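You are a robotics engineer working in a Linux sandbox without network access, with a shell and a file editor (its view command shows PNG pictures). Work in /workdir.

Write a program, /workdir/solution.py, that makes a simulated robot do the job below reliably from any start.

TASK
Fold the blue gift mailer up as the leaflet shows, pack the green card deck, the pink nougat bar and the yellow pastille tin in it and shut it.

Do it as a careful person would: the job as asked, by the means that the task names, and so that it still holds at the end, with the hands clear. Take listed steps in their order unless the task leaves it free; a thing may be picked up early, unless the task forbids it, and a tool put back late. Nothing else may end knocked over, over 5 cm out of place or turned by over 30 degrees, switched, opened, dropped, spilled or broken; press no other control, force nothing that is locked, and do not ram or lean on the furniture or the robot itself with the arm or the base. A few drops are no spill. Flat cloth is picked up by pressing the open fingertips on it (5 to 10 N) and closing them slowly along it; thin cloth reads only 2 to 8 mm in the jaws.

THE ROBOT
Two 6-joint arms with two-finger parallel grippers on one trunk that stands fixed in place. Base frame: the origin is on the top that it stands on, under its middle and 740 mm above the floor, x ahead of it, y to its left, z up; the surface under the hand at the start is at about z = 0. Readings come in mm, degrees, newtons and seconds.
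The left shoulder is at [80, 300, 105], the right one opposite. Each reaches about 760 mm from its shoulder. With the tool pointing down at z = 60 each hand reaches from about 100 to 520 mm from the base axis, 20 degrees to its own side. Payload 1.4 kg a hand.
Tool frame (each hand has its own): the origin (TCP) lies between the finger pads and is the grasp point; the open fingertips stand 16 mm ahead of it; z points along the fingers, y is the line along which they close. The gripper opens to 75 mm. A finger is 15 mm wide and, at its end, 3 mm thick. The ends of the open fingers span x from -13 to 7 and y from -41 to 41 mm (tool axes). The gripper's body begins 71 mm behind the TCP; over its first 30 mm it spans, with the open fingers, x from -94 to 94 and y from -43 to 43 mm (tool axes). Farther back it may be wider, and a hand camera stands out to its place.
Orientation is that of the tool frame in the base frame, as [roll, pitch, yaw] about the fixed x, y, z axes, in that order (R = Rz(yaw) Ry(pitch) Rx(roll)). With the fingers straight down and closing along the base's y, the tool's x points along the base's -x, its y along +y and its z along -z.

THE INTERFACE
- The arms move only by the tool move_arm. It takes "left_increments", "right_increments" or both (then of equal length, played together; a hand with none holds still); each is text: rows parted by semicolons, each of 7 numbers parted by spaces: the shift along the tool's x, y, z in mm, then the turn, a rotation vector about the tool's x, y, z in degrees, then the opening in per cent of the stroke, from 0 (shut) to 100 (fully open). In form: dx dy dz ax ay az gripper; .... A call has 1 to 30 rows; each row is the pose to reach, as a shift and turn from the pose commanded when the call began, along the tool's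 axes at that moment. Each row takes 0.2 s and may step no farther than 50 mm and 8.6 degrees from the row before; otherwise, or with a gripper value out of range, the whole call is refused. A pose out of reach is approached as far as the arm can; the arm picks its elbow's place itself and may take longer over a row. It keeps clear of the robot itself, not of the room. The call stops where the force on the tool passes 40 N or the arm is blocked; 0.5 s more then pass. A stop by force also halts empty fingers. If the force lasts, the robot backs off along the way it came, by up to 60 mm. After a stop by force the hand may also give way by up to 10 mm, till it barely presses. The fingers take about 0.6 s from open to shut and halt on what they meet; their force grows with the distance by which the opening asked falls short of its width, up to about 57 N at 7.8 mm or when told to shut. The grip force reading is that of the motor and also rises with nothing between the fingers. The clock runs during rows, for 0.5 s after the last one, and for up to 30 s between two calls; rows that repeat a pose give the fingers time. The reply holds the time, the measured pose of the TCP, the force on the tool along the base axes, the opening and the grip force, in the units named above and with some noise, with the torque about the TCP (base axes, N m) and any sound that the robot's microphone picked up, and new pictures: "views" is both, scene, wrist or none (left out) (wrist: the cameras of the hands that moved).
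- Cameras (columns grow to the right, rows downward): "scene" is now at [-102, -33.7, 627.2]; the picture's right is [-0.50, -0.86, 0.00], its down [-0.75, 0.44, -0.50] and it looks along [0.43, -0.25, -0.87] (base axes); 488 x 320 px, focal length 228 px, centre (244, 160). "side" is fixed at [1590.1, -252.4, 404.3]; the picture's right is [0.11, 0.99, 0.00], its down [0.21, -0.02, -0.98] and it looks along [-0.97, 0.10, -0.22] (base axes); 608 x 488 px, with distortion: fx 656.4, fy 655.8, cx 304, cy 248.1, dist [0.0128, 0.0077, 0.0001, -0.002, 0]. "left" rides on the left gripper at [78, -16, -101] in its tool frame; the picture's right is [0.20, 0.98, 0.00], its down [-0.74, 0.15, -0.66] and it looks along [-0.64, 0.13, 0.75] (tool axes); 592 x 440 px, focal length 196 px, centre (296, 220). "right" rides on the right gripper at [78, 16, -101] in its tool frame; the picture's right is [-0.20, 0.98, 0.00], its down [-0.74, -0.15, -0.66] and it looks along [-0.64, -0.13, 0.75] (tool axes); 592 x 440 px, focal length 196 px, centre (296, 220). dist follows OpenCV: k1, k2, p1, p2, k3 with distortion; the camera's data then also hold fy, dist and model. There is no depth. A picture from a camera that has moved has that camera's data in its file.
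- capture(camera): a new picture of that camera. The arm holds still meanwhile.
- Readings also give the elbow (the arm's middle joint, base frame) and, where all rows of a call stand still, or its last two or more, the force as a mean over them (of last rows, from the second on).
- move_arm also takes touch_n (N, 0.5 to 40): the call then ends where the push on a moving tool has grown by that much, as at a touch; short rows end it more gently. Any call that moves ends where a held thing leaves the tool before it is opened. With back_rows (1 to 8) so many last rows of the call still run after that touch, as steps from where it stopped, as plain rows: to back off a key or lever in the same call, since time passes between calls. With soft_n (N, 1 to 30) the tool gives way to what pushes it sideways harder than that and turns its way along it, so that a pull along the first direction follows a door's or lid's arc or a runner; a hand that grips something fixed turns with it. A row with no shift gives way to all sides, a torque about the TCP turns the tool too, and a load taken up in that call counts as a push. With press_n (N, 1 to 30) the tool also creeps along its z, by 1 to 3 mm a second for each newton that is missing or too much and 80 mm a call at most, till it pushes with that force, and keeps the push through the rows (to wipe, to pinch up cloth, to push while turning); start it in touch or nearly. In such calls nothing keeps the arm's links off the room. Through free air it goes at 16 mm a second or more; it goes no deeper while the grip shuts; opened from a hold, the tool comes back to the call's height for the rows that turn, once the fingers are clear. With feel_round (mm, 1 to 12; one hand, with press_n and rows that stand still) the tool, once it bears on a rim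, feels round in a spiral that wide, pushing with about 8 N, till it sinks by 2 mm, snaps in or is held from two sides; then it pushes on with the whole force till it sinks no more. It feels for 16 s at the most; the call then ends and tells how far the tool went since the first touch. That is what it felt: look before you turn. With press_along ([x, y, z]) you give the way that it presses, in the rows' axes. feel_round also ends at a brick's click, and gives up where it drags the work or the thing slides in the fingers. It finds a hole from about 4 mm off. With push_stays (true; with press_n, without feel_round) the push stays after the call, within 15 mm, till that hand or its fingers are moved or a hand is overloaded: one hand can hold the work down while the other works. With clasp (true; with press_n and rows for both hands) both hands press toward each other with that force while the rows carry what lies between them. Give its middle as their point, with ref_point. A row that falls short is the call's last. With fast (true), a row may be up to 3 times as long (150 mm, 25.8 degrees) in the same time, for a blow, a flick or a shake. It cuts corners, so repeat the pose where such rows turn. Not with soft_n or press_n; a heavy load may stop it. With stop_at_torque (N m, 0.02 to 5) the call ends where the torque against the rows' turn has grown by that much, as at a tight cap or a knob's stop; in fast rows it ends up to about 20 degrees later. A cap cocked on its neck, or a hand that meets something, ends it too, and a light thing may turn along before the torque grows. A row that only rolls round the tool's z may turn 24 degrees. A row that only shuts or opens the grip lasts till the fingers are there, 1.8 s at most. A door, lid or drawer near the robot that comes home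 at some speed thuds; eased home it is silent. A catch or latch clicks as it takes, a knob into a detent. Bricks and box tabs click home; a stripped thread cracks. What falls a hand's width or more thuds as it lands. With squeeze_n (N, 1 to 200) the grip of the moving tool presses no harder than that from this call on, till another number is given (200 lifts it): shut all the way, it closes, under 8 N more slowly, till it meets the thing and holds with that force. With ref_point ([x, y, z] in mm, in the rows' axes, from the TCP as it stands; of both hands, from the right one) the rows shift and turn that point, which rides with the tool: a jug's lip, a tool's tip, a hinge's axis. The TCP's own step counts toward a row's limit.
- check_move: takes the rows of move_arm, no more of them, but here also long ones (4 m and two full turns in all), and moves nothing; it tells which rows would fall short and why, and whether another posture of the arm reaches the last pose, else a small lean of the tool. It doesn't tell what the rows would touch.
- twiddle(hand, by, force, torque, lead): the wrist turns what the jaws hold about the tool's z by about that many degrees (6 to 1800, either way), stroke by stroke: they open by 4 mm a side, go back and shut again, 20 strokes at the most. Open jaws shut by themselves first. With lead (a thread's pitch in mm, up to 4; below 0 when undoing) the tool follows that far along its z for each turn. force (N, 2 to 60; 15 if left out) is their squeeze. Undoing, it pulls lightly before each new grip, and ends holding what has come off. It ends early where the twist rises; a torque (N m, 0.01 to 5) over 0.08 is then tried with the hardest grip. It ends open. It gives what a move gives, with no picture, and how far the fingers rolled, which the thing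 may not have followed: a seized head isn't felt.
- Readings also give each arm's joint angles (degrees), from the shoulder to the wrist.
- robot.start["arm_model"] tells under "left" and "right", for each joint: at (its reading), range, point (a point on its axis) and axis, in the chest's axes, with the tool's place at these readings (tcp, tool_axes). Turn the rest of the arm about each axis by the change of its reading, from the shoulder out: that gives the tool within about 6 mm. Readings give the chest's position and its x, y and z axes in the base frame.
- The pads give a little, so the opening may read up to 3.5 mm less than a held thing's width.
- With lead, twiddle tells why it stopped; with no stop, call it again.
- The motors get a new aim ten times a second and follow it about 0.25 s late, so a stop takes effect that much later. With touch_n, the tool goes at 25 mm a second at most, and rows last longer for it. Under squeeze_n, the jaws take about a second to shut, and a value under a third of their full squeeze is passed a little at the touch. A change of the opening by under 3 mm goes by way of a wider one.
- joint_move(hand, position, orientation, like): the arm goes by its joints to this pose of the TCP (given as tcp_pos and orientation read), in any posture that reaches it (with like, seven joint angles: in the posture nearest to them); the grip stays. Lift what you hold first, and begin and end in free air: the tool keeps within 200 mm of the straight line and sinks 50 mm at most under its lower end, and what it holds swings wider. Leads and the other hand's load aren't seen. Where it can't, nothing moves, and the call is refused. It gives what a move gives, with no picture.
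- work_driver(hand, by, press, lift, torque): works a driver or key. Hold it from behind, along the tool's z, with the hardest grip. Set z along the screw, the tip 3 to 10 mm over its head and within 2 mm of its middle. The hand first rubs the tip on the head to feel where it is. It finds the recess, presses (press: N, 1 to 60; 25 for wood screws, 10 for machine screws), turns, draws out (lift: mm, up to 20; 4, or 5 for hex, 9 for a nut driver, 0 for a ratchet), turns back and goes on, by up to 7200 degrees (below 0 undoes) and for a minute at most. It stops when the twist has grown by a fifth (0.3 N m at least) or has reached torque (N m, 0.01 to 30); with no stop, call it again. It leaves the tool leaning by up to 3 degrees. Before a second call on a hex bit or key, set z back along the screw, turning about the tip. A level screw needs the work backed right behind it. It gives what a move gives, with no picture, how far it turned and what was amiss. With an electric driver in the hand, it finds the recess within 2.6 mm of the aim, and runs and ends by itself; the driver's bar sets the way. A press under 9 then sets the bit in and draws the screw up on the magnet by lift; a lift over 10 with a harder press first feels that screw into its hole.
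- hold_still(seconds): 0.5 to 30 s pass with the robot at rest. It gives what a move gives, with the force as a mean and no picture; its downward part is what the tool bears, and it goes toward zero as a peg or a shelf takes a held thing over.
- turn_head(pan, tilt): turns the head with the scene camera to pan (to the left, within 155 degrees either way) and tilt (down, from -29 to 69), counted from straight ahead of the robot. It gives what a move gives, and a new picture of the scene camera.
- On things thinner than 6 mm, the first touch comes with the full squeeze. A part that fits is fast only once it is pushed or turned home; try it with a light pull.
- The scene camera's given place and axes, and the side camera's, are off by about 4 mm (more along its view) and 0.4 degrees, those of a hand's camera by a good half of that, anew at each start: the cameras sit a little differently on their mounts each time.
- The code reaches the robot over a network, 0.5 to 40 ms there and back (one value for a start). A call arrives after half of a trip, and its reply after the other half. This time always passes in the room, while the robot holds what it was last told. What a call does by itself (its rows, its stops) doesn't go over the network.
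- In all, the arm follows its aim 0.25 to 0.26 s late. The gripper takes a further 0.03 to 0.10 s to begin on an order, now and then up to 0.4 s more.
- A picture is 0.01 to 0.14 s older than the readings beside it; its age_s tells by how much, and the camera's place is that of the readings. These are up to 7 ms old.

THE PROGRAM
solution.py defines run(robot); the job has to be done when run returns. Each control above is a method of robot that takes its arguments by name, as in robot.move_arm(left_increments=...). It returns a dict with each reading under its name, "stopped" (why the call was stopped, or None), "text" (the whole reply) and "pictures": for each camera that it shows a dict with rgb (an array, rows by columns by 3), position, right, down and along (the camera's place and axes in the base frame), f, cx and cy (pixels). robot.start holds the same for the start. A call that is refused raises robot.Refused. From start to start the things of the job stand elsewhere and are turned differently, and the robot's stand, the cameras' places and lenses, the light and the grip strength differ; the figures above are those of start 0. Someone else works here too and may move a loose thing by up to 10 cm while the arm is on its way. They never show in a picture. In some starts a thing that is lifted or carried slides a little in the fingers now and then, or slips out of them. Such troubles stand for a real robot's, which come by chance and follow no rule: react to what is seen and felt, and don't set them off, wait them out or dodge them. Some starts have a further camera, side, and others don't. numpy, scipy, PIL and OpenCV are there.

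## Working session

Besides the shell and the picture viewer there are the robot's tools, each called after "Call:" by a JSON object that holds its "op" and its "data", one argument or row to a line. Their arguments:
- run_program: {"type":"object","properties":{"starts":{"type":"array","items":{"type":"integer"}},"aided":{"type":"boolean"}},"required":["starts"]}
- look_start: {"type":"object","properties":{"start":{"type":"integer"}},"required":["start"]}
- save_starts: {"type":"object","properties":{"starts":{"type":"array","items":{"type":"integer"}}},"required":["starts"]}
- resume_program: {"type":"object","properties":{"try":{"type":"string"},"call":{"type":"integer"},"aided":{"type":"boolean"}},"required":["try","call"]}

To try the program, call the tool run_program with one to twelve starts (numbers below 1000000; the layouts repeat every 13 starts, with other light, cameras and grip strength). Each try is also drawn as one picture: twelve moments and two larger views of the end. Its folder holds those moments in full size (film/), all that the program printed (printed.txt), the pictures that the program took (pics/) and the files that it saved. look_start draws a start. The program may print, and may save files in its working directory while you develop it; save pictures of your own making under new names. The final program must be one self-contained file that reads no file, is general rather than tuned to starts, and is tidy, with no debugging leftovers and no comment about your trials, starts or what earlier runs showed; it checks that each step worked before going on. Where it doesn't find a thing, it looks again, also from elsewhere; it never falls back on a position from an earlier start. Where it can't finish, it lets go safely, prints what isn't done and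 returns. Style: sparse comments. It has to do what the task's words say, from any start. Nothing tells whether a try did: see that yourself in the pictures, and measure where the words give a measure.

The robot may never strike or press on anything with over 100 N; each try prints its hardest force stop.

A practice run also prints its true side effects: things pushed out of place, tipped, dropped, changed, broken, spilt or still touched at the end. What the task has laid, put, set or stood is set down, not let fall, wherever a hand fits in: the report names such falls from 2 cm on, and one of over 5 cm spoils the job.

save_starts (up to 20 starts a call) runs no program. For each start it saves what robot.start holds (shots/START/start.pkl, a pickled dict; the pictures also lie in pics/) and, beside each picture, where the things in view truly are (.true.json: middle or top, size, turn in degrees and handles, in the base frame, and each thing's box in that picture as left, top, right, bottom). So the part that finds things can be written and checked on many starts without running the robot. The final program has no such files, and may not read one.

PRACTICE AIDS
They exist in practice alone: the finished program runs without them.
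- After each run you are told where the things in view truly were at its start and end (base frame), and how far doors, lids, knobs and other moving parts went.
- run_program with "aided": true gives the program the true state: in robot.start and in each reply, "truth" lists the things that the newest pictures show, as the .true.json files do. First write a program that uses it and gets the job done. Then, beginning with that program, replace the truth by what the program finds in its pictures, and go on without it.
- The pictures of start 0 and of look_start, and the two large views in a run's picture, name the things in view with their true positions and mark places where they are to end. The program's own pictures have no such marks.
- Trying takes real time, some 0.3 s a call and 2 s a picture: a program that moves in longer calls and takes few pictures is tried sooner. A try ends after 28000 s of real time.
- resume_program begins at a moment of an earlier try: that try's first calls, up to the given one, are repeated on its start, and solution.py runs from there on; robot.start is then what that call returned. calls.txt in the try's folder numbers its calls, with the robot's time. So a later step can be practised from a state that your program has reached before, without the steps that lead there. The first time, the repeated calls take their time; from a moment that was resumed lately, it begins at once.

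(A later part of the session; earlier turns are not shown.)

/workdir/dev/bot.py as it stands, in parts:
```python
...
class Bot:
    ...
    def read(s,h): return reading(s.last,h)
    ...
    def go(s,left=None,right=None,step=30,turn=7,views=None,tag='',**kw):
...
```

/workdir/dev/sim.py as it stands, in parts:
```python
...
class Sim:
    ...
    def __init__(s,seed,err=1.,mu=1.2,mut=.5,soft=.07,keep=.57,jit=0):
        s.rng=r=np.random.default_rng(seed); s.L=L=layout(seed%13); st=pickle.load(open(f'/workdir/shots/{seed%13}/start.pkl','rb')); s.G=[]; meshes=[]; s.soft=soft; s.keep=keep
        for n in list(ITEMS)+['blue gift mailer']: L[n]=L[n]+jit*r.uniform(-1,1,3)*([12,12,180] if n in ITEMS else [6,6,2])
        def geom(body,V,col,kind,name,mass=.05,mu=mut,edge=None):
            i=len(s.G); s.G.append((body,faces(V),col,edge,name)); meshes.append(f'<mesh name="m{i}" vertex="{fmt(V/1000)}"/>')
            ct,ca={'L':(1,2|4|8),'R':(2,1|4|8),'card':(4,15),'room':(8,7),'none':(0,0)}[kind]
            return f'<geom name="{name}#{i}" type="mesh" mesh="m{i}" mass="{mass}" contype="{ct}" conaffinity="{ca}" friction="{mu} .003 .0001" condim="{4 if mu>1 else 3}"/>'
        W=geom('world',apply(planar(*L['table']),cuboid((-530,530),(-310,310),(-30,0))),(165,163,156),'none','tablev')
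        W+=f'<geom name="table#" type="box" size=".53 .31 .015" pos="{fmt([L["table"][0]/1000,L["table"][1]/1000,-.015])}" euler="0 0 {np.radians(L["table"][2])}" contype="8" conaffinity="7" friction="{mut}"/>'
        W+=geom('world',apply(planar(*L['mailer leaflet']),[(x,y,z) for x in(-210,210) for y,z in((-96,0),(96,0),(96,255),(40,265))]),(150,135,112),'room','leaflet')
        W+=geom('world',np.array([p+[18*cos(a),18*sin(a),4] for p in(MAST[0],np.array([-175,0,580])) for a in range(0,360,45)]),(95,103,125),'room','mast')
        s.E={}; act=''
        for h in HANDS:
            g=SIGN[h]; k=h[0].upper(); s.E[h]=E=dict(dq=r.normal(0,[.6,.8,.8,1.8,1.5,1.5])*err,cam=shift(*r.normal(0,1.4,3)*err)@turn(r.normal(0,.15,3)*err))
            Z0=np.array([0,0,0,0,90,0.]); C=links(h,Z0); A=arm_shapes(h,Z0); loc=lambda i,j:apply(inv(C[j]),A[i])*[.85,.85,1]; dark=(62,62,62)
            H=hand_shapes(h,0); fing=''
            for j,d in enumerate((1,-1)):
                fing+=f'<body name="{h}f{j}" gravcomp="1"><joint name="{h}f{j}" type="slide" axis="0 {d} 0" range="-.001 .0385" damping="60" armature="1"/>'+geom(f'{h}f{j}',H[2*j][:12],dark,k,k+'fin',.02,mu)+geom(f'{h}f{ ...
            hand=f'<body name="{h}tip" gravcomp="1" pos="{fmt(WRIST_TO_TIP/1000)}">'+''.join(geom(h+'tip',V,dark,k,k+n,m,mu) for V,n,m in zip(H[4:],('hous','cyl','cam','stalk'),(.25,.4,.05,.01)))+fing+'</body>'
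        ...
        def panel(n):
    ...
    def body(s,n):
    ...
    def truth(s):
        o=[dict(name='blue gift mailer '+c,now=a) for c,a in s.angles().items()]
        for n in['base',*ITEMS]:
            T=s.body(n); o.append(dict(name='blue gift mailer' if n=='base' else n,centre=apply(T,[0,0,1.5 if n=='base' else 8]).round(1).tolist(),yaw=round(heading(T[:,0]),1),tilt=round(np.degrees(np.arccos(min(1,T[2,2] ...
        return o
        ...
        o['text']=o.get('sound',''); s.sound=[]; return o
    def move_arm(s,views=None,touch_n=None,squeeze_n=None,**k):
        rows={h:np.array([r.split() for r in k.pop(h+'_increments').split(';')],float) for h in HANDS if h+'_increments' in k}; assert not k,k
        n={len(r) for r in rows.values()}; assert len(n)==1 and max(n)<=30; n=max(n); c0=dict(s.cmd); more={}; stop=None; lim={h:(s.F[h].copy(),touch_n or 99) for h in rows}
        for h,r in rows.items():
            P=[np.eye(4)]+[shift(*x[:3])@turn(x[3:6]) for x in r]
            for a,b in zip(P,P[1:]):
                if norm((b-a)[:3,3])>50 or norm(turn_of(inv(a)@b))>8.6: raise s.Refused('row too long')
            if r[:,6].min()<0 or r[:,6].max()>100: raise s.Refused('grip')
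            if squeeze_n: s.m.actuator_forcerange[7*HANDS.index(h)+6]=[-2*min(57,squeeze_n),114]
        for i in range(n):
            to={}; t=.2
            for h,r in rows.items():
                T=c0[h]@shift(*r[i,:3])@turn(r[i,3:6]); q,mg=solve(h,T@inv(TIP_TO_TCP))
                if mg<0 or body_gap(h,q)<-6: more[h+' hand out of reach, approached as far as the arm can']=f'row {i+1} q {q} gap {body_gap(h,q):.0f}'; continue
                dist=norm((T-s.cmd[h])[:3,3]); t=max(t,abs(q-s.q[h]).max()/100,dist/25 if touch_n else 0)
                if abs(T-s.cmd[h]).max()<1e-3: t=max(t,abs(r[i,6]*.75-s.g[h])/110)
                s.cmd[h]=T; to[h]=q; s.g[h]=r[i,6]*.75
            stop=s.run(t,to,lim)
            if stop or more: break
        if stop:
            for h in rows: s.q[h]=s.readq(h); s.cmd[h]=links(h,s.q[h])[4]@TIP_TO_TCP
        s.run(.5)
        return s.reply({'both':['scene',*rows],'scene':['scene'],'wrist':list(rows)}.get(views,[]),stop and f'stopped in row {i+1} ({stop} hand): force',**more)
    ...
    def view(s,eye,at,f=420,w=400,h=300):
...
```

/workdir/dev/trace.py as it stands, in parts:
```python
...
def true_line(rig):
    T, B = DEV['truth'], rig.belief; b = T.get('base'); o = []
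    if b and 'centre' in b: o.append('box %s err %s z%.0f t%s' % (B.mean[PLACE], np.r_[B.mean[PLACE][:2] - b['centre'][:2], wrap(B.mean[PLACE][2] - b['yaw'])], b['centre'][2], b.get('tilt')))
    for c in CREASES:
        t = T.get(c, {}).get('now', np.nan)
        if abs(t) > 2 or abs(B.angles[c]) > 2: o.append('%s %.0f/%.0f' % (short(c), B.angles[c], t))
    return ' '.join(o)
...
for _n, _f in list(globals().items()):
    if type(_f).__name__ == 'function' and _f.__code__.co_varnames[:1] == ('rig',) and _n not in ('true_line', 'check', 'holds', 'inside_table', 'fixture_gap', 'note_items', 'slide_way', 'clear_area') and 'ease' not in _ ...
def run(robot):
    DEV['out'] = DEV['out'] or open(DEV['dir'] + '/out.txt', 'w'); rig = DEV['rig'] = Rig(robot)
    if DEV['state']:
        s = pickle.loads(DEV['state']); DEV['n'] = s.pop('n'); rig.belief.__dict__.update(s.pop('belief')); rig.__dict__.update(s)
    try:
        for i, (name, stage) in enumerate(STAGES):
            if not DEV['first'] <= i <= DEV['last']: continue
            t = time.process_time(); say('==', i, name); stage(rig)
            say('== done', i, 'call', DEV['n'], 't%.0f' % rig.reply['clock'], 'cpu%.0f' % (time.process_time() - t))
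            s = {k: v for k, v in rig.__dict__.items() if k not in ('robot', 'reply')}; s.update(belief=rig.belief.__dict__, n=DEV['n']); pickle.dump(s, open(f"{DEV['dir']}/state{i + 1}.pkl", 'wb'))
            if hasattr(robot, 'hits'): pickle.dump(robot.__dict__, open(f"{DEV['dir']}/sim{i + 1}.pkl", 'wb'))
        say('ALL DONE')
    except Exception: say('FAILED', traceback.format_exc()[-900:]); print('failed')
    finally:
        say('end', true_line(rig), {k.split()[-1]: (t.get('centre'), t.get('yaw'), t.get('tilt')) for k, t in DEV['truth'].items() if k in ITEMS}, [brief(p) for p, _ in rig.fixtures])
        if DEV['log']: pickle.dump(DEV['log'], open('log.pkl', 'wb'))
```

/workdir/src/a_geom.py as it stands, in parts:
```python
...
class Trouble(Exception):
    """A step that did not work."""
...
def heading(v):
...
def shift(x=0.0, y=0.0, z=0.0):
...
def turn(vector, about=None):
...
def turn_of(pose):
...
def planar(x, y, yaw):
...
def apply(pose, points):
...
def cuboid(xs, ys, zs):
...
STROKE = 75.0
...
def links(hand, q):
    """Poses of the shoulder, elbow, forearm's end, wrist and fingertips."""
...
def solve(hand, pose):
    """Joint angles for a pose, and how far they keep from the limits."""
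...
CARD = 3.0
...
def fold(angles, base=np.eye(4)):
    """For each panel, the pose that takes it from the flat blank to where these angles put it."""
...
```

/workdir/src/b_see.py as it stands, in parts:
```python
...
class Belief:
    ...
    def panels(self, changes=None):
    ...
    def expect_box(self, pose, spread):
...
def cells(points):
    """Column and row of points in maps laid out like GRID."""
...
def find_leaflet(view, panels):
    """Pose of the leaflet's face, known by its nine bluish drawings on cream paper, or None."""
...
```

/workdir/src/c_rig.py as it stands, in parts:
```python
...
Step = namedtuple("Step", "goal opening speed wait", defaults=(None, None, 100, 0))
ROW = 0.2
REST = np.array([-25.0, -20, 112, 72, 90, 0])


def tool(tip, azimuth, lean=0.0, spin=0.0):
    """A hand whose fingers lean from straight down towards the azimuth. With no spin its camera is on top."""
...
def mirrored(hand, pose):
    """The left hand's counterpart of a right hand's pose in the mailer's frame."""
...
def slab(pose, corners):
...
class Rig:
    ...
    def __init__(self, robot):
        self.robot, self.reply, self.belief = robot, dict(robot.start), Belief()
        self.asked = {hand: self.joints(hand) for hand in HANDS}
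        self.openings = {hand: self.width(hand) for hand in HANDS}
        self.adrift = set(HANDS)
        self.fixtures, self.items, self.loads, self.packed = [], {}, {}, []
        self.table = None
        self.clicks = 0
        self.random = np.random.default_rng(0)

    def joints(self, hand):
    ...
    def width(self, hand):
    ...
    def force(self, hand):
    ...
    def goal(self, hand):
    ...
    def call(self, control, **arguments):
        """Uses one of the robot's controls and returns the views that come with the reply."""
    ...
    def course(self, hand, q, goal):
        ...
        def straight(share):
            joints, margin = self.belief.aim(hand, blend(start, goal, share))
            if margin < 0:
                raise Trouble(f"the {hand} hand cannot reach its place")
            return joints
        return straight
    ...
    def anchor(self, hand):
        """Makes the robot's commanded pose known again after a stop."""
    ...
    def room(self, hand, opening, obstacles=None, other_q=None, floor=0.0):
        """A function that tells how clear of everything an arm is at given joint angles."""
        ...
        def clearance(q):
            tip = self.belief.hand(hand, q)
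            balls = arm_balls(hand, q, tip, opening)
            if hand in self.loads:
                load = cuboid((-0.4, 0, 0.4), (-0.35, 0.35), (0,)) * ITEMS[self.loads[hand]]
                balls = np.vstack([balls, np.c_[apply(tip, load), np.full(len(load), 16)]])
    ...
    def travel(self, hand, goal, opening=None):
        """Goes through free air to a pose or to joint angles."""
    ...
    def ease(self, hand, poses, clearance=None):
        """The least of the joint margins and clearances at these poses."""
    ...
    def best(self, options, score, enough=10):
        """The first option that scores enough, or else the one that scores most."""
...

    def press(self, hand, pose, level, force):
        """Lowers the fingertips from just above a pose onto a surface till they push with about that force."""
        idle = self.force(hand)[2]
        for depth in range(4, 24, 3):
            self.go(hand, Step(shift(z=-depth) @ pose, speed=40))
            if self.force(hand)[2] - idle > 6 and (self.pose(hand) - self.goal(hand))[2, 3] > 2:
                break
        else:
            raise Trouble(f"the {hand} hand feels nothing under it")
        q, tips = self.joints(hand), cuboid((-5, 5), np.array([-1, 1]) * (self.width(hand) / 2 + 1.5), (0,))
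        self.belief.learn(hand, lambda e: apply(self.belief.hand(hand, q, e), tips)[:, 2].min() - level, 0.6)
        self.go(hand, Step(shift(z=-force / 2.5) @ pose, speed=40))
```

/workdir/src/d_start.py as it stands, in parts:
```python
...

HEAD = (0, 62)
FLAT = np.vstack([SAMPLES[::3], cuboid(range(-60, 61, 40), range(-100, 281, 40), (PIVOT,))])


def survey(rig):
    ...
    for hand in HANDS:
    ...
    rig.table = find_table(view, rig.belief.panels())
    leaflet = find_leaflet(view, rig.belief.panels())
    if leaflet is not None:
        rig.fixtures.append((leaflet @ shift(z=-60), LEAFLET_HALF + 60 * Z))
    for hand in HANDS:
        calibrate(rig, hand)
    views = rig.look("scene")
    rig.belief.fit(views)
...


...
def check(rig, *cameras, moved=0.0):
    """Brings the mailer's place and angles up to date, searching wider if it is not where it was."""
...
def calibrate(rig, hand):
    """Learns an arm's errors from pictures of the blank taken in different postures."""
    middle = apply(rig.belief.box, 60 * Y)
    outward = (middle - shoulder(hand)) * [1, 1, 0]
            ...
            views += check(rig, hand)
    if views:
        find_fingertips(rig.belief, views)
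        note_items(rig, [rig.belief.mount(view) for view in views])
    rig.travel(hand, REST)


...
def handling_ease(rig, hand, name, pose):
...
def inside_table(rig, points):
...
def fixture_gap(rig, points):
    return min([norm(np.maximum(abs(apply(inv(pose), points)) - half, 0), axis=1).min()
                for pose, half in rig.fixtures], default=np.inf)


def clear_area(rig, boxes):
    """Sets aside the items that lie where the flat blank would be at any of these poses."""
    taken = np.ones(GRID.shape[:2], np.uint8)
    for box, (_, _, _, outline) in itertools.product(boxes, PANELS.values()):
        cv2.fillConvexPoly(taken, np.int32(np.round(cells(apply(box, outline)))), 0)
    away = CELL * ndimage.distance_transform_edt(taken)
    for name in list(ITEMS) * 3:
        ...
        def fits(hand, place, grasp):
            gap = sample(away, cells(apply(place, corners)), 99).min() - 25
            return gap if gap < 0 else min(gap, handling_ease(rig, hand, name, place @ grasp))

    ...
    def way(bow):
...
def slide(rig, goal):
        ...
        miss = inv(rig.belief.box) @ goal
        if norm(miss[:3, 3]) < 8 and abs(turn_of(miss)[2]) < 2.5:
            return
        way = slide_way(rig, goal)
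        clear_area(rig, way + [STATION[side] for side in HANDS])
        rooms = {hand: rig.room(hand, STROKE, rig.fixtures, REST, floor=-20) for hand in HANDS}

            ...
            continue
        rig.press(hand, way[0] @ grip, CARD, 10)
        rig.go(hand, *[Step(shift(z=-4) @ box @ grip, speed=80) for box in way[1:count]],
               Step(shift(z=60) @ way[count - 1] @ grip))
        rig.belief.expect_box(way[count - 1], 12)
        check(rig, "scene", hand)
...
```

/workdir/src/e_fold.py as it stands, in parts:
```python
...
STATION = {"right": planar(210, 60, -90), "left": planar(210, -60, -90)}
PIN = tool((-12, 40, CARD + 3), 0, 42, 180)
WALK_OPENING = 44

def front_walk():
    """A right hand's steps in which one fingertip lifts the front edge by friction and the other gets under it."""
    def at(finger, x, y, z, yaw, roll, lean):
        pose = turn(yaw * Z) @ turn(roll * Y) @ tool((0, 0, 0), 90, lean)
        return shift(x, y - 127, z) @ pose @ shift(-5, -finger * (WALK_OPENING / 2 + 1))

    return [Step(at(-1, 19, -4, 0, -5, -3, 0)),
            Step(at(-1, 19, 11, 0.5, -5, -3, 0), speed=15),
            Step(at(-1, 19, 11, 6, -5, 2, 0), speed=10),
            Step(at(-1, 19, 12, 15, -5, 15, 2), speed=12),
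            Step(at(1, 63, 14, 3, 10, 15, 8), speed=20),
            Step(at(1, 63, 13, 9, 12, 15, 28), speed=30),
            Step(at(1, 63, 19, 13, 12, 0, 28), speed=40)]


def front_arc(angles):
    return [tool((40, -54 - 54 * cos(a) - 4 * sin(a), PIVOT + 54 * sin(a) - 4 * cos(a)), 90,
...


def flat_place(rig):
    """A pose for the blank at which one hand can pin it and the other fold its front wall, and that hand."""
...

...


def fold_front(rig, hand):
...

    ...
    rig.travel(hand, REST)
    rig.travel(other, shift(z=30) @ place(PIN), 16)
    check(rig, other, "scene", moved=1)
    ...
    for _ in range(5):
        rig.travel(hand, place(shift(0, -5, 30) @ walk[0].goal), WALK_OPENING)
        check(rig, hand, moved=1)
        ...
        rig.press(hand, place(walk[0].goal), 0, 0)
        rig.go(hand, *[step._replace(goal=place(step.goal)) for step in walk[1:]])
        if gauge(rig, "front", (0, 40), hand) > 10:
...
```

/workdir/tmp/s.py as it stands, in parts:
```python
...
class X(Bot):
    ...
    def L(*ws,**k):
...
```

```bash
cd /workdir && python - <<'E'
s=open('dev/sim.py').read()
s=s.replace("""((-96,0),(96,0),(96,255),(40,265))]),(150,135,112),'room','leaflet')
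""","""((-96,0),(96,0),(96,240),(78.4,249))]),(170,162,148),'room','leaflet')
        for x,y in itertools.product((-134,0,134),(48,138,222)): W+=geom('world',apply(planar(*L['mailer leaflet'])@shift(y=-96)@turn(55*X),cuboid((x-40,x+40),(y-28,y+28),(0,1))),(70,90,125),'none','ink')
""")
open('dev/sim.py','w').write(s)
s=open('src/d_start.py').read()
a=s.index('    middle = apply(rig.belief.box, 60 * Y)'); b=s.index('    if views:\n')
s=s[:a]+'''    edges = apply(rig.belief.box, SAMPLES[::10])
    clearance, options, views = rig.room(hand, STROKE, floor=35), [], []
    for x, y, z, azimuth, lean, spin in rig.random.uniform((-200, -200, 70, 0, 0, 0), (200, 200, 130, 360, 40, 360),
                                                           (2500, 6)):
        pose = tool(edges.mean(0) + [x, y, z], azimuth, lean, spin)
        rays = apply(inv(pose), edges) - [77, 0, -117]
        worth = ((rays @ [-0.64, 0, 0.75] > 0.68 * norm(rays, axis=1)) / norm(rays, axis=1)).sum()
        options.append((worth, pose))
    options = [(worth, solve(hand, pose)[0]) for worth, pose in sorted(options, key=lambda option: -option[0])[:1000]
               if rig.ease(hand, [pose], clearance) > 12]
    for _ in options[:3]:
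        taken = [REST] + [view.joints[hand] for view in views]
        rig.travel(hand, max(options, key=lambda o: o[0] ** 2 * min(100, *norm(o[1] - taken, axis=1)))[1])
        views += check(rig, hand)
'''+s[b:]
open('src/d_start.py','w').write(s)
E
sed -i "s/traceback.format_exc()\[-900:\]/[f'{f.name}:{f.lineno}' for f in traceback.extract_tb(e.__traceback__) if f.name != 'g'], repr(e)/; s/except Exception: say/except Exception as e: say/" dev/trace.py; sed -i 's/yaw=round(heading(T\[:,0\]),1)/yaw=round(float(heading(T[:,0])),1)/' dev/sim.py
(time ./rs 3) 2>&1 | tail -3 & ./rs 12; wait; cat tmp/s3/out.txt tmp/s12/out.txt
```

```text
failed
real	0m17.008s
user	0m16.867s
sys	0m0.081s
== 0 find the mailer
> locate_blank call 3 t4
 fit 4 s 1.00 box [ 176.3   53.2 -111.6] err [-7.7  1.2  0.4] z2 t0
< locate_blank <View object at 0x7f3286924440
> calibrate left call 4 t5
 fit 6 l 1.00 box [ 177.2   52.1 -111.7] err [-6.8  0.1  0.3] z2 t0
 fit 8 l 1.00 box [ 177.5   52.  -111.7] err [-6.5 -0.   0.3] z2 t0
 fit 10 l 1.00 box [ 177.9   52.  -111.8] err [-6.1 -0.   0.2] z2 t0
> calibrate right call 11 t20
 fit 13 r 0.99 box [ 180.6   51.5 -111.8] err [-3.4 -0.5  0.2] z2 t0
 fit 15 r 1.00 box [ 181.2   51.7 -111.8] err [-2.8 -0.3  0.2] z2 t0
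 fit 17 r 1.00 box [ 181.4   51.6 -111.7] err [-2.6 -0.4  0.3] z2 t0
fit 19 s 1.00 box [ 181.3   51.6 -111.7] err [-2.7 -0.4  0.3] z2 t0
== done 0 call 19 t40 cpu10
== 1 fold the front wall up
> flat_place call 19 t40
< flat_place ([200.  60.   0. -90.],left)
> slide [200.  60.   0. -90.] call 19 t40
 > pick green card deck (left) call 19 t40
 < pick (left,[   0.    0.    4. -180.])
   hits {'Lfin-deck': 6}
 > set_down left [ 460.  410.    4. -165.] 50 16 call 22 t46
 < set_down True
   hits {'Lfin-deck': 5}
 > pick yellow pastille tin (right) call 25 t52
 < pick (right,[   0.    0.    4. -180.])
   hits {'Rfin-tin': 6}
 > set_down right [ -20. -490.    4.   67.] 50 16 call 29 t63
 < set_down True
   hits {'Rfin-tin': 10}
 fit 36 l 0.98 box [ 181.4   51.6 -111.7] err [-2.6 -0.4  0.3] z2 t0
 !! 39 {'stopped': 'stopped in row 4 (left hand): force'}
FAILED ['run:63', 'raise_front:5', 'slide:244', 'go:139', 'move:135'] Trouble('a move ended early: stopped in row 4 (left hand): force')
end box [ 181.4   51.6 -111.7] err [-6.1 -3.6 -0.8] z2 t0 {'deck': ([463.9, 408.4, 8.1], 15.2, 0), 'bar': ([229.0, -412.0, 8.0], 85.0, 0), 'tin': ([-25.4, -489.5, 8.0], -112.9, 0)} ['[ 466. -335.   90.  -93.]']
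== 0 find the mailer
> locate_blank call 3 t4
 fit 4 s 1.00 box [ 406.6 -211.9  111.2] err [-0.4  0.1  0.2] z2 t0
< locate_blank <View object at 0x7ff4818dc440
> calibrate left call 4 t5
 fit 6 l 1.00 box [ 407.  -212.2  111.1] err [-0.  -0.2  0.1] z2 t0
 fit 8 l 1.00 box [ 406.9 -212.1  111.1] err [-0.1 -0.1  0.1] z2 t0
 fit 10 l 1.00 box [ 407.3 -211.9  111. ] err [ 0.3  0.1 -0. ] z2 t0
> calibrate right call 11 t20
fit 12 s 1.00 box [ 407.6 -212.1  111. ] err [ 0.6 -0.1  0. ] z2 t0
== done 0 call 12 t20 cpu7
== 1 fold the front wall up
> flat_place call 12 t20
< flat_place ([280. -80.   0. -90.],left)
> slide [280. -80.   0. -90.] call 12 t20
 > pick pink nougat bar (left) call 12 t20
 < pick (left,[   0.    0.    4. -180.])
   hits {'Lfin-bar': 3}
 > set_down left [-60. 130.   4.  55.] 50 16 call 15 t30
 < set_down True
   hits {'Lfin-bar': 18}
 > pick yellow pastille tin (left) call 18 t39
 < pick (left,[0. 0. 4. 0.])
   hits {'Lfin-tin': 5}
 > set_down left [  20. -130.    4.   85.] 50 16 call 21 t46
  !! 23 {'stopped': 'stopped in row 3 (left hand): force'}
FAILED ['run:63', 'raise_front:5', 'slide:222', 'clear_area:192', 'set_down:145', 'go:139', 'move:135'] Trouble('a move ended early: stopped in row 3 (left hand): force')
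end box [ 407.6 -212.1  111. ] err [ 0.6 -0.1  0. ] z2 t0 {'deck': ([445.0, -538.0, 8.0], -100.0, 0), 'bar': ([-61.3, 128.2, 8.1], -125.8, 0), 'tin': ([21.3, -129.8, 43.5], 84.5, 5)} ['[-134. -174.   90.  119.]']
```

```bash
cd /workdir && sed -i "s/\[brief(p) for p, _ in rig.fixtures\])/[brief(p) for p, _ in rig.fixtures], 't%.1f' % rig.reply['clock'], {k: round(v) for k, v in getattr(robot, 'hits', {}).items() if v > 1})/" dev/trace.py; sed -i 's/            balls = arm_balls(hand, q, tip, opening)$/            balls = arm_balls(hand, q, tip, opening)[:-6]/' src/c_rig.py; ./rs 3 1 moves=1; tail -8 tmp/s3/out.txt
```

```text
failed
 m 35 t82 l d[0.8 0.3 0.4] F[ 1.1 -1.1  1.2] o75.0
 fit 36 l 0.98 box [ 181.4   51.6 -111.7] err [-2.6 -0.4  0.3] z2 t0
 m 37 t84 l d[ 0.9 -0.2  5. ] F[-2.4 -0.5 18.5] o75.0
 m 38 t85 l d[1.1 0.2 4.6] F[-3.   0.5 17.6] o75.0
 !! 39 {'stopped': 'stopped in row 4 (left hand): force'}
 m 39 t86 l d[-12.4  -7.3 -10.4] F[-0.9 -1.7  1.3] o75.0
FAILED ['run:63', 'raise_front:5', 'slide:244', 'go:139', 'move:135'] Trouble('a move ended early: stopped in row 4 (left hand): force')
end box [ 181.5   51.6 -111.7] err [-8.2 -6.2 -0.8] z2 t0 {'deck': ([463.9, 408.5, 8.0], 15.2, 0), 'bar': ([229.0, -412.0, 8.0], 85.0, 0), 'tin': ([-27.0, -490.7, 8.0], -113.4, 0)} ['[ 466. -335.   90.  -93.]'] t85.8 {'Lfin-base': 45, 'leaflet-right wing': 4}
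```

```bash
cd /workdir && python - <<'E'
s=open('dev/sim.py').read()
s=s.replace("def move_arm(s,views=None,touch_n=None,squeeze_n=None,**k):","def move_arm(s,views=None,touch_n=None,squeeze_n=None,press_n=None,**k):")
s=s.replace("                T=c0[h]@shift(*r[i,:3])@turn(r[i,3:6]); q","                if press_n: c0[h]=shift(*s.cmd[h][:3,2]*.2*(press_n+2+s.F[h]@s.cmd[h][:3,2]))@c0[h]\n                T=c0[h]@shift(*r[i,:3])@turn(r[i,3:6]); q")
open('dev/sim.py','w').write(s)
s=open('src/d_start.py').read()
s=s.replace('''    leaflet = find_leaflet(view, rig.belief.panels())
''','''    leaflet = find_leaflet(view, rig.belief.panels())
    if leaflet is not None:
        pan = np.clip(heading((leaflet - view.pose)[:, 3]), -120, 120)
        leaflet = find_leaflet(rig.call("turn_head", pan=pan, tilt=HEAD[1])[0], rig.belief.panels())
        rig.call("turn_head", pan=HEAD[0], tilt=HEAD[1])
''')
s=s.replace('''        rig.press(hand, way[0] @ grip, CARD, 10)
        rig.go(hand, *[Step(shift(z=-4) @ box @ grip, speed=80) for box in way[1:count]],
               Step(shift(z=60) @ way[count - 1] @ grip))
''','''        rig.press(hand, way[0] @ grip, CARD, 6)
        rig.go(hand, *[Step(shift(z=-2.4) @ box @ grip, speed=60) for box in way[1:count]], press_n=4)
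        rig.adrift.add(hand)
        rig.go(hand, Step(shift(z=60) @ rig.goal(hand)))
        rig.anchor(hand)
''')
open('src/d_start.py','w').write(s)
E
./rs 3 & ./rs 12; wait; grep -v "^ fit . \|calib\|locate" tmp/s3/out.txt | tail -22;  grep -v "^ fit . \|calib\|locate" tmp/s12/out.txt | tail -32
```

```text
failed
failed
 fit 73 sl 0.99 box [209.9  65.3 -92.8] err [-4.4  1.4  0.4] z2 t0
 fit 75 l 0.98 box [209.9  65.3 -92.8] err [-4.4  1.4  0.4] z2 t0
 fit 82 sl 0.99 box [207.6  64.2 -90.8] err [-4.9  1.2  0.5] z2 t0
 fit 84 l 0.98 box [207.6  64.1 -90.8] err [-4.9  1.1  0.5] z2 t0
 fit 91 sl 0.99 box [207.6  63.6 -90.5] err [-5.3  1.   0.4] z2 t0
 fit 93 l 0.98 box [207.6  63.5 -90.5] err [-5.3  0.9  0.4] z2 t0
 fit 100 sl 0.99 box [207.3  63.  -90.4] err [-5.8  0.8  0.5] z2 t0
  hits {'Lfin-base': 36, 'leaflet-right wing': 5}
> fold_front left call 100 t155
 fit 104 rs 0.99 box [207.3  63.2 -90.4] err [-5.8  1.   0.5] z2 t0
 fit 109 l 1.00 box [207.5  65.3 -90.2] err [-5.7 -2.5  0.2] z2 t0
 > gauge front (0,40) left call 113 t181
  fit 114 l 1.00 box [213.5  65.7 -92.1] err [-8.8 -2.6  0.3] z2 t0 F 5/4
 < gauge 4.5
   hits {'Rfin-base': 21, 'Lfin-table': 34, 'Lfin-front': 10}
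 fit 117 l 1.00 box [214.9  67.1 -92.1] err [-6.9 -1.3  0.2] z2 t0 F 5/8
 > gauge front (0,40) left call 121 t192
  fit 122 l 1.00 box [216.6  66.9 -92.7] err [-7.9 -1.9  0.4] z2 t0 F 18/18
 < gauge 18.4
   hits {'Lfin-front': 10, 'Rfin-base': 14, 'Lfin-table': 25}
FAILED ['run:63', 'raise_front:6', 'fold_front:73', 'go:139', 'move:119', 'rows:91', 'straight:113'] Trouble('the left hand cannot reach its place')
end box [216.6  66.9 -92.7] err [-7.9 -1.9  0.4] z2 t0 F 18/18 {'deck': ([463.7, 368.6, 8.0], 9.8, 0), 'bar': ([229.0, -412.0, 8.0], 85.0, 0), 'tin': ([-27.5, -490.7, 8.0], -113.1, 0)} ['[ 472. -333.   90.  -91.]'] t191.7 {}
== 0 find the mailer
 fit 10 l 1.00 box [ 406.9 -212.1  111.1] err [-0.1 -0.1  0.1] z2 t0
 fit 12 l 1.00 box [ 407.3 -211.9  111. ] err [ 0.3  0.1 -0. ] z2 t0
 fit 15 r 0.99 box [ 405.8 -212.8  110.9] err [-1.2 -0.8 -0.1] z2 t0
 fit 18 r 1.00 box [ 405.3 -213.6  110.9] err [-1.7 -1.6 -0.1] z2 t0
 fit 20 r 1.00 box [ 405.6 -213.8  110.9] err [-1.4 -1.8 -0.1] z2 t0
fit 22 s 1.00 box [ 406.  -213.9  110.9] err [-1.  -1.9 -0.1] z2 t0
== done 0 call 22 t39 cpu10
== 1 fold the front wall up
> flat_place call 22 t39
< flat_place ([260. -20.   0. -90.],right)
> slide [260. -20.   0. -90.] call 22 t39
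 > pick pink nougat bar (left) call 22 t39
 < pick (left,[   0.    0.    4. -180.])
   hits {'Lfin-bar': 4}
 > set_down left [-80.  90.   4.  56.] 50 16 call 25 t47
 < set_down True
   hits {'Lfin-bar': 46, 'bar-mast': 48, 'Lfore-mast': 56, 'Lj5-mast': 60}
 > pick yellow pastille tin (left) call 29 t60
 < pick (left,[0. 0. 4. 0.])
   hits {'Lfore-mast': 38, 'Lfin-tin': 5}
 > set_down left [  20. -130.    4.   85.] 50 16 call 32 t68
  !! 34 {'stopped': 'stopped in row 3 (left hand): force'}
FAILED ['run:63', 'raise_front:5', 'slide:226', 'clear_area:196', 'set_down:149', 'go:139', 'move:135'] Trouble('a move ended early: stopped in row 3 (left hand): force')
end box [ 406.  -213.9  110.9] err [-1.  -1.8 -0.1] z2 t0 {'deck': ([445.0, -538.0, 8.0], -100.0, 0), 'bar': ([-78.1, 91.0, 8.1], 56.1, 0), 'tin': ([23.1, -128.5, 42.1], 84.6, 2)} ['[-217. -118.   90.  134.]'] t71.3 {'Lfin-tin': 23, 'Lheel-leaflet': 35, 'leaflet-tin': 23}
```

```bash
cd /workdir && python - <<'E'
s=open('src/c_rig.py').read()
s=s.replace("self.fixtures, self.items, self.loads, self.packed = [], {}, {}, []","self.fixtures = [slab(turn(-12 * Y), cuboid((-22, 22), (-22, 22), (0, 600)))]\n        self.items, self.loads, self.packed = {}, {}, []")
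s=s.replace('''raise Trouble(f"the {hand} hand cannot reach its place")
            return joints''','''raise Trouble(f"the {hand} hand cannot reach its place {joints}")
            return joints''')
open('src/c_rig.py','w').write(s)
s=open('src/d_start.py').read()
s=s.replace('''        rig.adrift.add(hand)
        rig.go(hand, Step(shift(z=60) @ rig.goal(hand)))
''','''        end = way[count - 1] @ grip
        lag = (end - rig.pose(hand))[:2, 3]
        rig.go(hand, Step(shift(*lag, -2.4) @ end, speed=30), Step(shift(z=-2.4) @ end, speed=30), press_n=4)
        rig.adrift.add(hand)
        rig.go(hand, Step(shift(z=60) @ end))
''').replace("< 8 and abs(turn_of(miss)[2]) < 2.5","< 10 and abs(turn_of(miss)[2]) < 3")
s=s.replace("for pose, half in rig.fixtures], default","for pose, half in rig.fixtures[1:]], default")
open('src/d_start.py','w').write(s)
s=open('dev/trace.py').read()
s=s.replace("    for c in CREASES:\n        t = T","""    if hasattr(rig.robot, 'hits'): o[-1:] = ['box %s t%s' % (B.mean[PLACE], b['tilt'])] + ['%s%s' % (h[0], (inv(B.box) @ rig.pose(h) - inv(planar(*b['centre'][:2], b['yaw'])) @ rig.robot.body(h + 'tip'))[:3, 3]) for h in HANDS if rig.asked[h][0] > 0]
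    for c in CREASES:\n        t = T""").replace("'slide_way', 'clear_area'","'slide_way', 'clear_area', 'locate_blank'")
open('dev/trace.py','w').write(s)
E
./rs 3 & ./rs 11; wait; tail -n +13 tmp/s3/out.txt | tail -16; tail -n 30 tmp/s11/out.txt
```

```text
failed
 > gauge front (0,40) left call 90 t161
  fit 91 l 1.00 box [210.1  63.8 -91.8] t0 l[-0.4 -1.  -0.9] r[-5.4  3.2  0.1] F 4/4
 < gauge 4.5
   hits {'Rfin-base': 21, 'Lfin-table': 35, 'Lfin-front': 16}
 fit 94 l 1.00 box [211.6  65.2 -91.8] t0 l[ 0.4 -0.6 -0.2] r[-4.4  1.4  0.4] F 5/9
 > gauge front (0,40) left call 98 t171
  fit 99 l 0.99 box [212.7  65.1 -92.3] t0 l[-0.4 -1.5 -0.7] r[-5.2  2.4  0.4] F 20/20
 < gauge 20.5
   hits {'Lfin-front': 11, 'Rfin-base': 18, 'Lfin-table': 24}
 > gauge front (0,100) left right call 101 t181
  fit 103 lr 0.99 box [220.4  63.5 -90.9] t0 l[ 0.9 -0.7 -0.5] r[-2.5  0.9  0.6] F 69/69
 < gauge 68.8
   hits {'Lfin-front': 42, 'Rfin-base': 34, 'Rhous-front': 28}
== done 1 call 103 t181 cpu24
ALL DONE
end box [220.4  63.5 -90.9] t0 l[ 0.9 -0.7 -0.5] r[-2.5  0.9  0.6] F 69/69 {'deck': ([463.7, 368.6, 8.0], 9.8, 0), 'bar': ([229.0, -412.0, 8.0], 85.0, 0), 'tin': ([-27.5, -490.7, 8.0], -113.1, 0)} ['[-62.   0. 293.   0.]', '[ 472. -333.   90.  -91.]'] t180.5 {}
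 fit 13 l 1.00 box [186.8 198.1 -91. ] t0 l[ 0.3 -0.4  1.2]
> calibrate right call 14 t23
 fit 16 r 0.99 box [185.8 199.7 -90.9] t0 r[-0.4  0.7 -0.9]
 fit 18 r 0.99 box [185.9 200.3 -90.9] t0 r[-1.2 -0.5 -0.6]
 fit 20 r 1.00 box [185.6 200.2 -90.9] t0 r[-0.   0.  -0.5]
fit 22 s 1.00 box [185.8 200.2 -90.9] t0
== done 0 call 22 t41 cpu11
== 1 fold the front wall up
> flat_place call 22 t41
< flat_place ([240. 220.   0. -90.],right)
> slide [240. 220.   0. -90.] call 22 t41
 > pick green card deck (left) call 22 t41
 < pick (left,[0. 0. 4. 0.])
   hits {'Lfin-deck': 3}
 > set_down left [ 80. 510.   4. -95.] 50 16 call 25 t49
 < set_down True
   hits {'Lfin-deck': 15}
 > pick pink nougat bar (left) call 28 t55
 < pick (left,[0. 0. 4. 0.])
   hits {'Lfin-bar': 3}
 > set_down left [   0. -130.    4.   82.] 50 16 call 31 t66
 < set_down True
   hits {'Lfin-bar': 7}
 > pick yellow pastille tin (right) call 34 t71
 < pick (right,[   0.    0.    4. -180.])
   hits {'Rfin-tin': 4}
 > set_down right [ 320. -290.    4. -178.] 50 16 call 38 t85
  !! 40 {'stopped': 'stopped in row 2 (right hand): force'}
FAILED ['run:64', 'raise_front:5', 'slide:226', 'clear_area:196', 'set_down:149', 'go:140', 'move:136'] Trouble('a move ended early: stopped in row 2 (right hand): force')
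end box [185.8 200.2 -90.9] t0 r[ 1.5 -1.  -0.6] {'deck': ([80.6, 508.4, 8.0], 85.0, 0), 'bar': ([0.2, -131.3, 8.0], -97.9, 0), 'tin': ([321.8, -291.0, 50.9], 2.5, 2)} ['[-62.   0. 293.   0.]', '[ 472. -173.   90.  -91.]'] t90.1 {'Rfin-tin': 16, 'Rheel-leaflet': 43, 'leaflet-tin': 16}
```

```bash
cd /workdir && python - <<'E'
s=open('src/d_start.py').read()
s=s.replace('''def clear_area(rig, boxes):
    """Sets aside the items that lie where the flat blank would be at any of these poses."""
    taken = np.ones(GRID.shape[:2], np.uint8)
    for box, (_, _, _, outline) in itertools.product(boxes, PANELS.values()):
        cv2.fillConvexPoly(taken, np.int32(np.round(cells(apply(box, outline)))), 0)
''','''def clear_area(rig, boxes):
    """Sets aside the items that lie in the work area or where the flat blank would be at any of these poses."""
    taken = np.ones(GRID.shape[:2], np.uint8)
    for outline in [WORK_AREA] + [apply(box, panel[3]) for box in boxes for panel in PANELS.values()]:
        cv2.fillConvexPoly(taken, np.int32(np.round(cells(outline))), 0)
''').replace("way + [STATION[side] for side in HANDS]","way").replace("HEAD = (0, 62)\n","HEAD = (0, 62)\nWORK_AREA = [(110, -190), (310, -190), (310, 300), (110, 300)]\n")
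s=s.replace("return gap if gap < 0 else min(gap, handling_ease(rig, hand, name, place @ grasp))","gap = min(gap, fixture_gap(rig, apply(place, corners)) - 15)\n            return gap - 100 if gap < 0 else handling_ease(rig, hand, name, place @ grasp)")
open('src/d_start.py','w').write(s)
s=open('src/e_fold.py').read()
s=s.replace("tool((-12, 40, CARD + 3), 0, 42, 180)","tool((-20, 36, CARD + 3), -25, 40, 180)")
open('src/e_fold.py','w').write(s)
E
./rs 3 1 & ./rs 11 1; wait; tail -n 9 tmp/s3/out.txt; tail -n 19 tmp/s11/out.txt; ./mk 0 1 moves=1
```

```text
failed
failed
 fit 66 l 0.99 box [201.2  45.3 -90.6] t0 l[ 1.4 -1.4  0.1]
 fit 74 sl 0.99 box [202.4  63.2 -90.7] t0 l[ 1.  -1.2  0.2]
  hits {'Lfin-base': 27, 'Lfin-back': 3}
> fold_front left call 74 t136
 fit 78 rs 0.98 box [202.4  63.3 -90.6] t0 r[-0.4 -0.7  1.2]
 fit 83 l 1.00 box [202.2  64.7 -90.7] t0 l[-0.5 -2.1  0.1] r[-4.  -1.6  0. ]
 !! 87 {'stopped': 'stopped in row 21 (left hand): force'}
FAILED ['run:64', 'raise_front:6', 'fold_front:66', 'go:140', 'move:136'] Trouble('a move ended early: stopped in row 21 (left hand): force')
end box [202.2  64.6 -90.7] t0 l[-1.2 -1.3 -0.5] r[-4.9  0.4  0.2] {'deck': ([463.7, 368.6, 8.0], 9.7, 0), 'bar': ([229.0, -412.0, 8.0], 85.0, 0), 'tin': ([257.8, -274.1, 8.0], 8.3, 0)} ['[-62.   0. 293.   0.]', '[ 472. -333.   90.  -91.]'] t162.4 {'Rfin-base': 21, 'Lfin-table': 40, 'Lfin-front': 10}
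 < pick (left,[0. 0. 4. 0.])
   hits {'Lfin-bar': 3}
 > set_down left [   0. -130.    4.   82.] 50 16 call 32 t67
 < set_down True
   hits {'Lfin-bar': 6}
 > pick yellow pastille tin (right) call 35 t72
 < pick (right,[   0.    0.    4. -180.])
   hits {'Rfin-tin': 4}
 > set_down right [ 260. -250.    4. -166.] 50 16 call 39 t86
 < set_down True
   hits {'Rfin-tin': 10}
 fit 45 l 0.99 box [185.8 200.2 -90.9] t0 l[-1.4  0.1  1.3]
 fit 54 sl 0.99 box [238.3 243.2 -94.1] t0 l[-2.   0.   0.7]
 fit 56 l 0.97 box [238.2 243.2 -94.1] t0 l[-1.8 -0.   0.3]
 fit 64 sl 1.00 box [254.7 225.  -91. ] t0 l[-2.1 -0.   0.4]
  hits {'Lfin-base': 31, 'Lfin-back': 27}
> fold_front right call 64 t121
FAILED ['run:64', 'raise_front:6', 'fold_front:56', 'travel:208'] Trouble('the left hand cannot reach its place')
end box [254.7 225.  -91. ] t0 l[-2.1 -0.   0.4] {'deck': ([60.8, 508.9, 8.1], 90.1, 0), 'bar': ([0.1, -132.7, 8.1], -98.4, 0), 'tin': ([262.5, -251.1, 8.0], 13.9, 0)} ['[-62.   0. 293.   0.]', '[ 472. -173.   90.  -91.]'] t120.8 {}
```

```bash
cd /workdir && python - <<'E'
s=open('src/c_rig.py').read()
s=s.replace('''    def press(self''','''    def pushing(self, hand, pose, force, point=(0, 0, 0)):
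        """The pose to ask of the soft arm so that it stays at a pose while a point of the hand exerts a force."""
        q = self.belief.aim(hand, pose)[0]
        slopes = [apply(links(hand, q + d)[4] - links(hand, q)[4], point) / 0.01 for d in 0.01 * np.eye(6)]
        return self.belief.hand(hand, q + np.degrees(np.degrees(slopes @ np.asarray(force)) / STIFFNESS))

    def press(self''')
s=s.replace("Step(shift(z=-force / 2.5) @ pose, speed=40)","Step(self.pushing(hand, pose, -force * Z), speed=40)")
s=s.replace('''        for depth in range(4, 24, 3):
            self.go(hand, Step(shift(z=-depth) @ pose, speed=40))
            if self.force(hand)[2] - idle > 6 and (self.pose(hand) - self.goal(hand))[2, 3] > 2:''','''        for depth in range(0, 21, 3):
            self.go(hand, Step(self.pushing(hand, shift(z=-depth) @ pose, -8 * Z), speed=40))
            if self.force(hand)[2] - idle > 5 and (self.pose(hand) - self.goal(hand))[2, 3] > 2:''')
s=s.replace('''        idle = self.force(hand)[2]
''','''        idle, tips = self.force(hand)[2], cuboid((-5, 5), np.array([-1, 1]) * (self.width(hand) / 2 + 1.5), (0,))
        pose = shift(z=level - apply(pose, tips)[:, 2].min()) @ pose
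''').replace("        q, tips = self.joints(hand), cuboid((-5, 5), np.array([-1, 1]) * (self.width(hand) / 2 + 1.5), (0,))","        q = self.joints(hand)")
s=s.replace("ROW = 0.2\n","ROW = 0.2\nSTIFFNESS = 1000 * np.array([300, 400, 440, 60, 18, 15])\n")
open('src/c_rig.py','w').write(s)
s=open('src/d_start.py').read()
a=s.index('        rig.press(hand, way[0]'); b=s.index('        rig.belief.expect_box(way[count')
s=s[:a]+'''        rig.press(hand, way[0] @ grip, CARD, 6)
        poses = [box @ grip for box in way[:count]]
        pulls = [3 * (b - a)[:3, 3] / (norm((b - a)[:3, 3]) + 0.2) for a, b in zip(poses, poses[1:])]
        rig.go(hand, *[Step(rig.pushing(hand, pose, pull - 6 * Z), speed=60) for pose, pull in zip(poses[1:], pulls)])
        rig.go(hand, Step(poses[-1]), Step(shift(z=60) @ poses[-1]))
'''+s[b:]
open('src/d_start.py','w').write(s)
s=open('src/e_fold.py').read()
s=s.replace("PIN = tool((-20, 36, CARD + 3), -25, 40, 180)","""PINS = [tool((x, 38, CARD + 4), azimuth, lean, spin) for x in (-15, -45) for azimuth in (-25, -50, 0)
        for lean, spin in ((40, 180), (45, 135), (45, -135), (50, 90), (50, -90))]""")
a=s.index('def front_walk'); b=s.index('def front_arc')
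s=s[:a]+'''def front_walk():
    """A right hand's poses, with their pushes, as one fingertip lifts the front edge and the other gets under it."""
    def at(finger, x, y, z, yaw, roll, lean):
        pose = turn(yaw * Z) @ turn(roll * Y) @ tool((0, 0, 0), 90, lean)
        return shift(x, y - 127, z) @ pose @ shift(-5, -finger * (WALK_OPENING / 2 + 1))

    return [(at(-1, 19, -4, 0, -5, -3, 0), 0),
            (at(-1, 19, 0, 0.5, -5, -3, 0), 7),
            (at(-1, 19, 0, 7, -5, 2, 0), 7),
            (at(-1, 19, 1, 16, -5, 16, 2), 7),
            (at(1, 63, 10, 3, 10, 16, 8), 6),
            (at(1, 63, 11, 9, 12, 16, 28), 3),
            (at(1, 63, 17, 13, 12, 0, 28), 0)]


'''+s[b:]
a=s.index('def flat_place'); b=s.index('    rig.travel(hand, REST)')
s=s[:a]+'''def pin_ease(rig, box, hand):
    """The best way for the other hand to pin the base while this one folds the front wall, with its ease."""
    other = OTHER[hand]
    poses = [box @ mirrored(hand, pose) for pose in [pose for pose, _ in front_walk()[::-2]] + front_arc((20, 80, 137))]
    ease = rig.ease(hand, poses, rig.room(hand, 20, rig.fixtures, REST, floor=-20))
    if ease < 10:
        return ease - 20, PINS[0]
    wall = [slab(fold({"front": 137}, box)["front"], PANELS["front"][3])] + rig.fixtures
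    rooms = [rig.room(other, 0, wall, rig.belief.aim(hand, pose)[0], floor=-20) for pose in poses[::-3]]
    room, pin = rig.best(PINS, lambda pin: rig.ease(other, [shift(z=z) @ box @ mirrored(hand, pin) for z in (0, 30)],
                                                    lambda q: min(room(q) for room in rooms)), 14)
    return min(ease, room), pin


def flat_place(rig):
    """A pose for the blank at which one hand can pin it and the other fold its front wall, and that hand."""
    def ease(option):
        box, hand = option
        gap = min(fixture_gap(rig, apply(box, FLAT)) - 12, inside_table(rig, apply(box, PANELS["base"][3])).min() - 10)
        return gap - 90 if gap < 10 else pin_ease(rig, box, hand)[0]

    places = sorted(itertools.product(range(200, 281, 20), range(-140, 261, 20)), key=lambda p: 2 * p[0] + abs(p[1]))
    return rig.best([(planar(x, y, -90), hand) for x, y in places for hand in HANDS], ease, 14)[1]


def fold_front(rig, hand):
    belief, other = rig.belief, OTHER[hand]

    def place(pose):
        return belief.box @ mirrored(hand, pose)

    _, pin = pin_ease(rig, belief.box, hand)
'''+s[b:]
s=s.replace("place(PIN), 16)","place(pin), 0)").replace("place(PIN)","place(pin)").replace("walk[0].goal","walk[0][0]")
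s=s.replace("*[step._replace(goal=place(step.goal)) for step in walk[1:]])","""*[Step(rig.pushing(hand, place(pose), push * belief.box[:3, 1]), speed=25)
                       for pose, push in walk[1:]])""")
open('src/e_fold.py','w').write(s)
E
./rs 3 1 & ./rs 11 1; wait; tail -n 13 tmp/s3/out.txt | cut -c1-200; grep flat_pl tmp/s11/out.txt; tail -n 15 tmp/s11/out.txt | cut -c1-200; ./mk 0 1 moves=1
```

```text
failed
   hits {'Rfin-base': 33, 'Lfin-table': 36, 'Lfin-front': 15}
 fit 85 l 1.00 box [209.2  65.3 -92. ] t0 l[ 0.7 -1.1 -0. ] r[-1.4  0.4  0.1] F 7/10
 > gauge front (0,40) left call 90 t155
  fit 91 l 1.00 box [209.8  65.6 -92.4] t0 l[-0.3 -1.6 -0.7] r[-1.5  0.6  0.1] F 24/24
 < gauge 24.1
   hits {'Lfin-front': 13, 'Rfin-base': 30, 'Lfin-table': 30}
 > gauge front (0,100) left right call 93 t164
  fit 95 lr 0.99 box [213.9  65.6 -92.5] t0 l[ 0.5 -1.2 -0.1] r[-0.9  0.   0.5] F 72/72
 < gauge 72.3
   hits {'Lfin-front': 49, 'Rfin-base': 48}
== done 1 call 95 t164 cpu21
ALL DONE
end box [213.9  65.6 -92.5] t0 l[ 0.5 -1.2 -0.1] r[-0.9  0.   0.5] F 72/72 {'deck': ([463.7, 368.6, 8.0], 9.7, 0), 'bar': ([229.0, -412.0, 8.0], 85.0, 0), 'tin': ([261.1, -251.6, 8.0], 13.6, 0)} ['[-6
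> flat_place call 22 t41
< flat_place ([240. 220.   0. -90.],right)
 fit 60 sl 0.99 box [235.3 205.1 -91.3] t0 l[-1.7 -0.1  0.3]
 fit 62 l 0.99 box [235.2 205.  -91.3] t0 l[-1.4 -0.2  0.3]
 fit 68 sl 1.00 box [237.1 198.9 -90.7] t0 l[-1.7 -0.2  0.1]
 fit 70 l 0.97 box [237.1 198.9 -90.7] t0 l[-1.6  0.2  0.3]
 fit 76 sl 0.99 box [237.5 195.8 -90.6] t0 l[-1.8  0.1  0.4]
 fit 78 l 0.96 box [237.5 195.8 -90.6] t0 l[-1.7 -0.1  0. ]
 fit 84 sl 0.99 box [238.6 197.3 -90.7] t0 l[-2.1 -0.1  0. ]
 fit 86 l 0.97 box [238.6 197.2 -90.7] t0 l[-1.5  0.1  0.2]
 fit 92 sl 1.00 box [240.3 197.  -90.1] t0 l[-1.8 -0.3  0.1]
 fit 94 l 0.96 box [240.3 196.9 -90.1] t0 l[-1.6 -0.2  0. ]
 fit 100 sl 0.99 box [241.1 197.1 -89.8] t0 l[-1.9  0.3  0.2]
 fit 102 l 0.97 box [241.  197.1 -89.8] t0 l[-1.7 -0.   0.1]
 fit 108 sl 0.99 box [240.  198.4 -89.9] t0 l[-1.8  0.3  0.3]
FAILED ['run:64', 'raise_front:5', 'slide:256'] Trouble('the blank could not be slid to where both hands reach it')
end box [240.  198.4 -89.9] t0 l[-1.8  0.3  0.3] {'deck': ([101.1, 508.8, 8.1], 79.4, 0), 'bar': ([-20.3, 488.7, 8.1], 111.9, 0), 'tin': ([262.4, -251.1, 8.0], 13.9, 0)} ['[-62.   0. 293.   0.]', '[ 4
```

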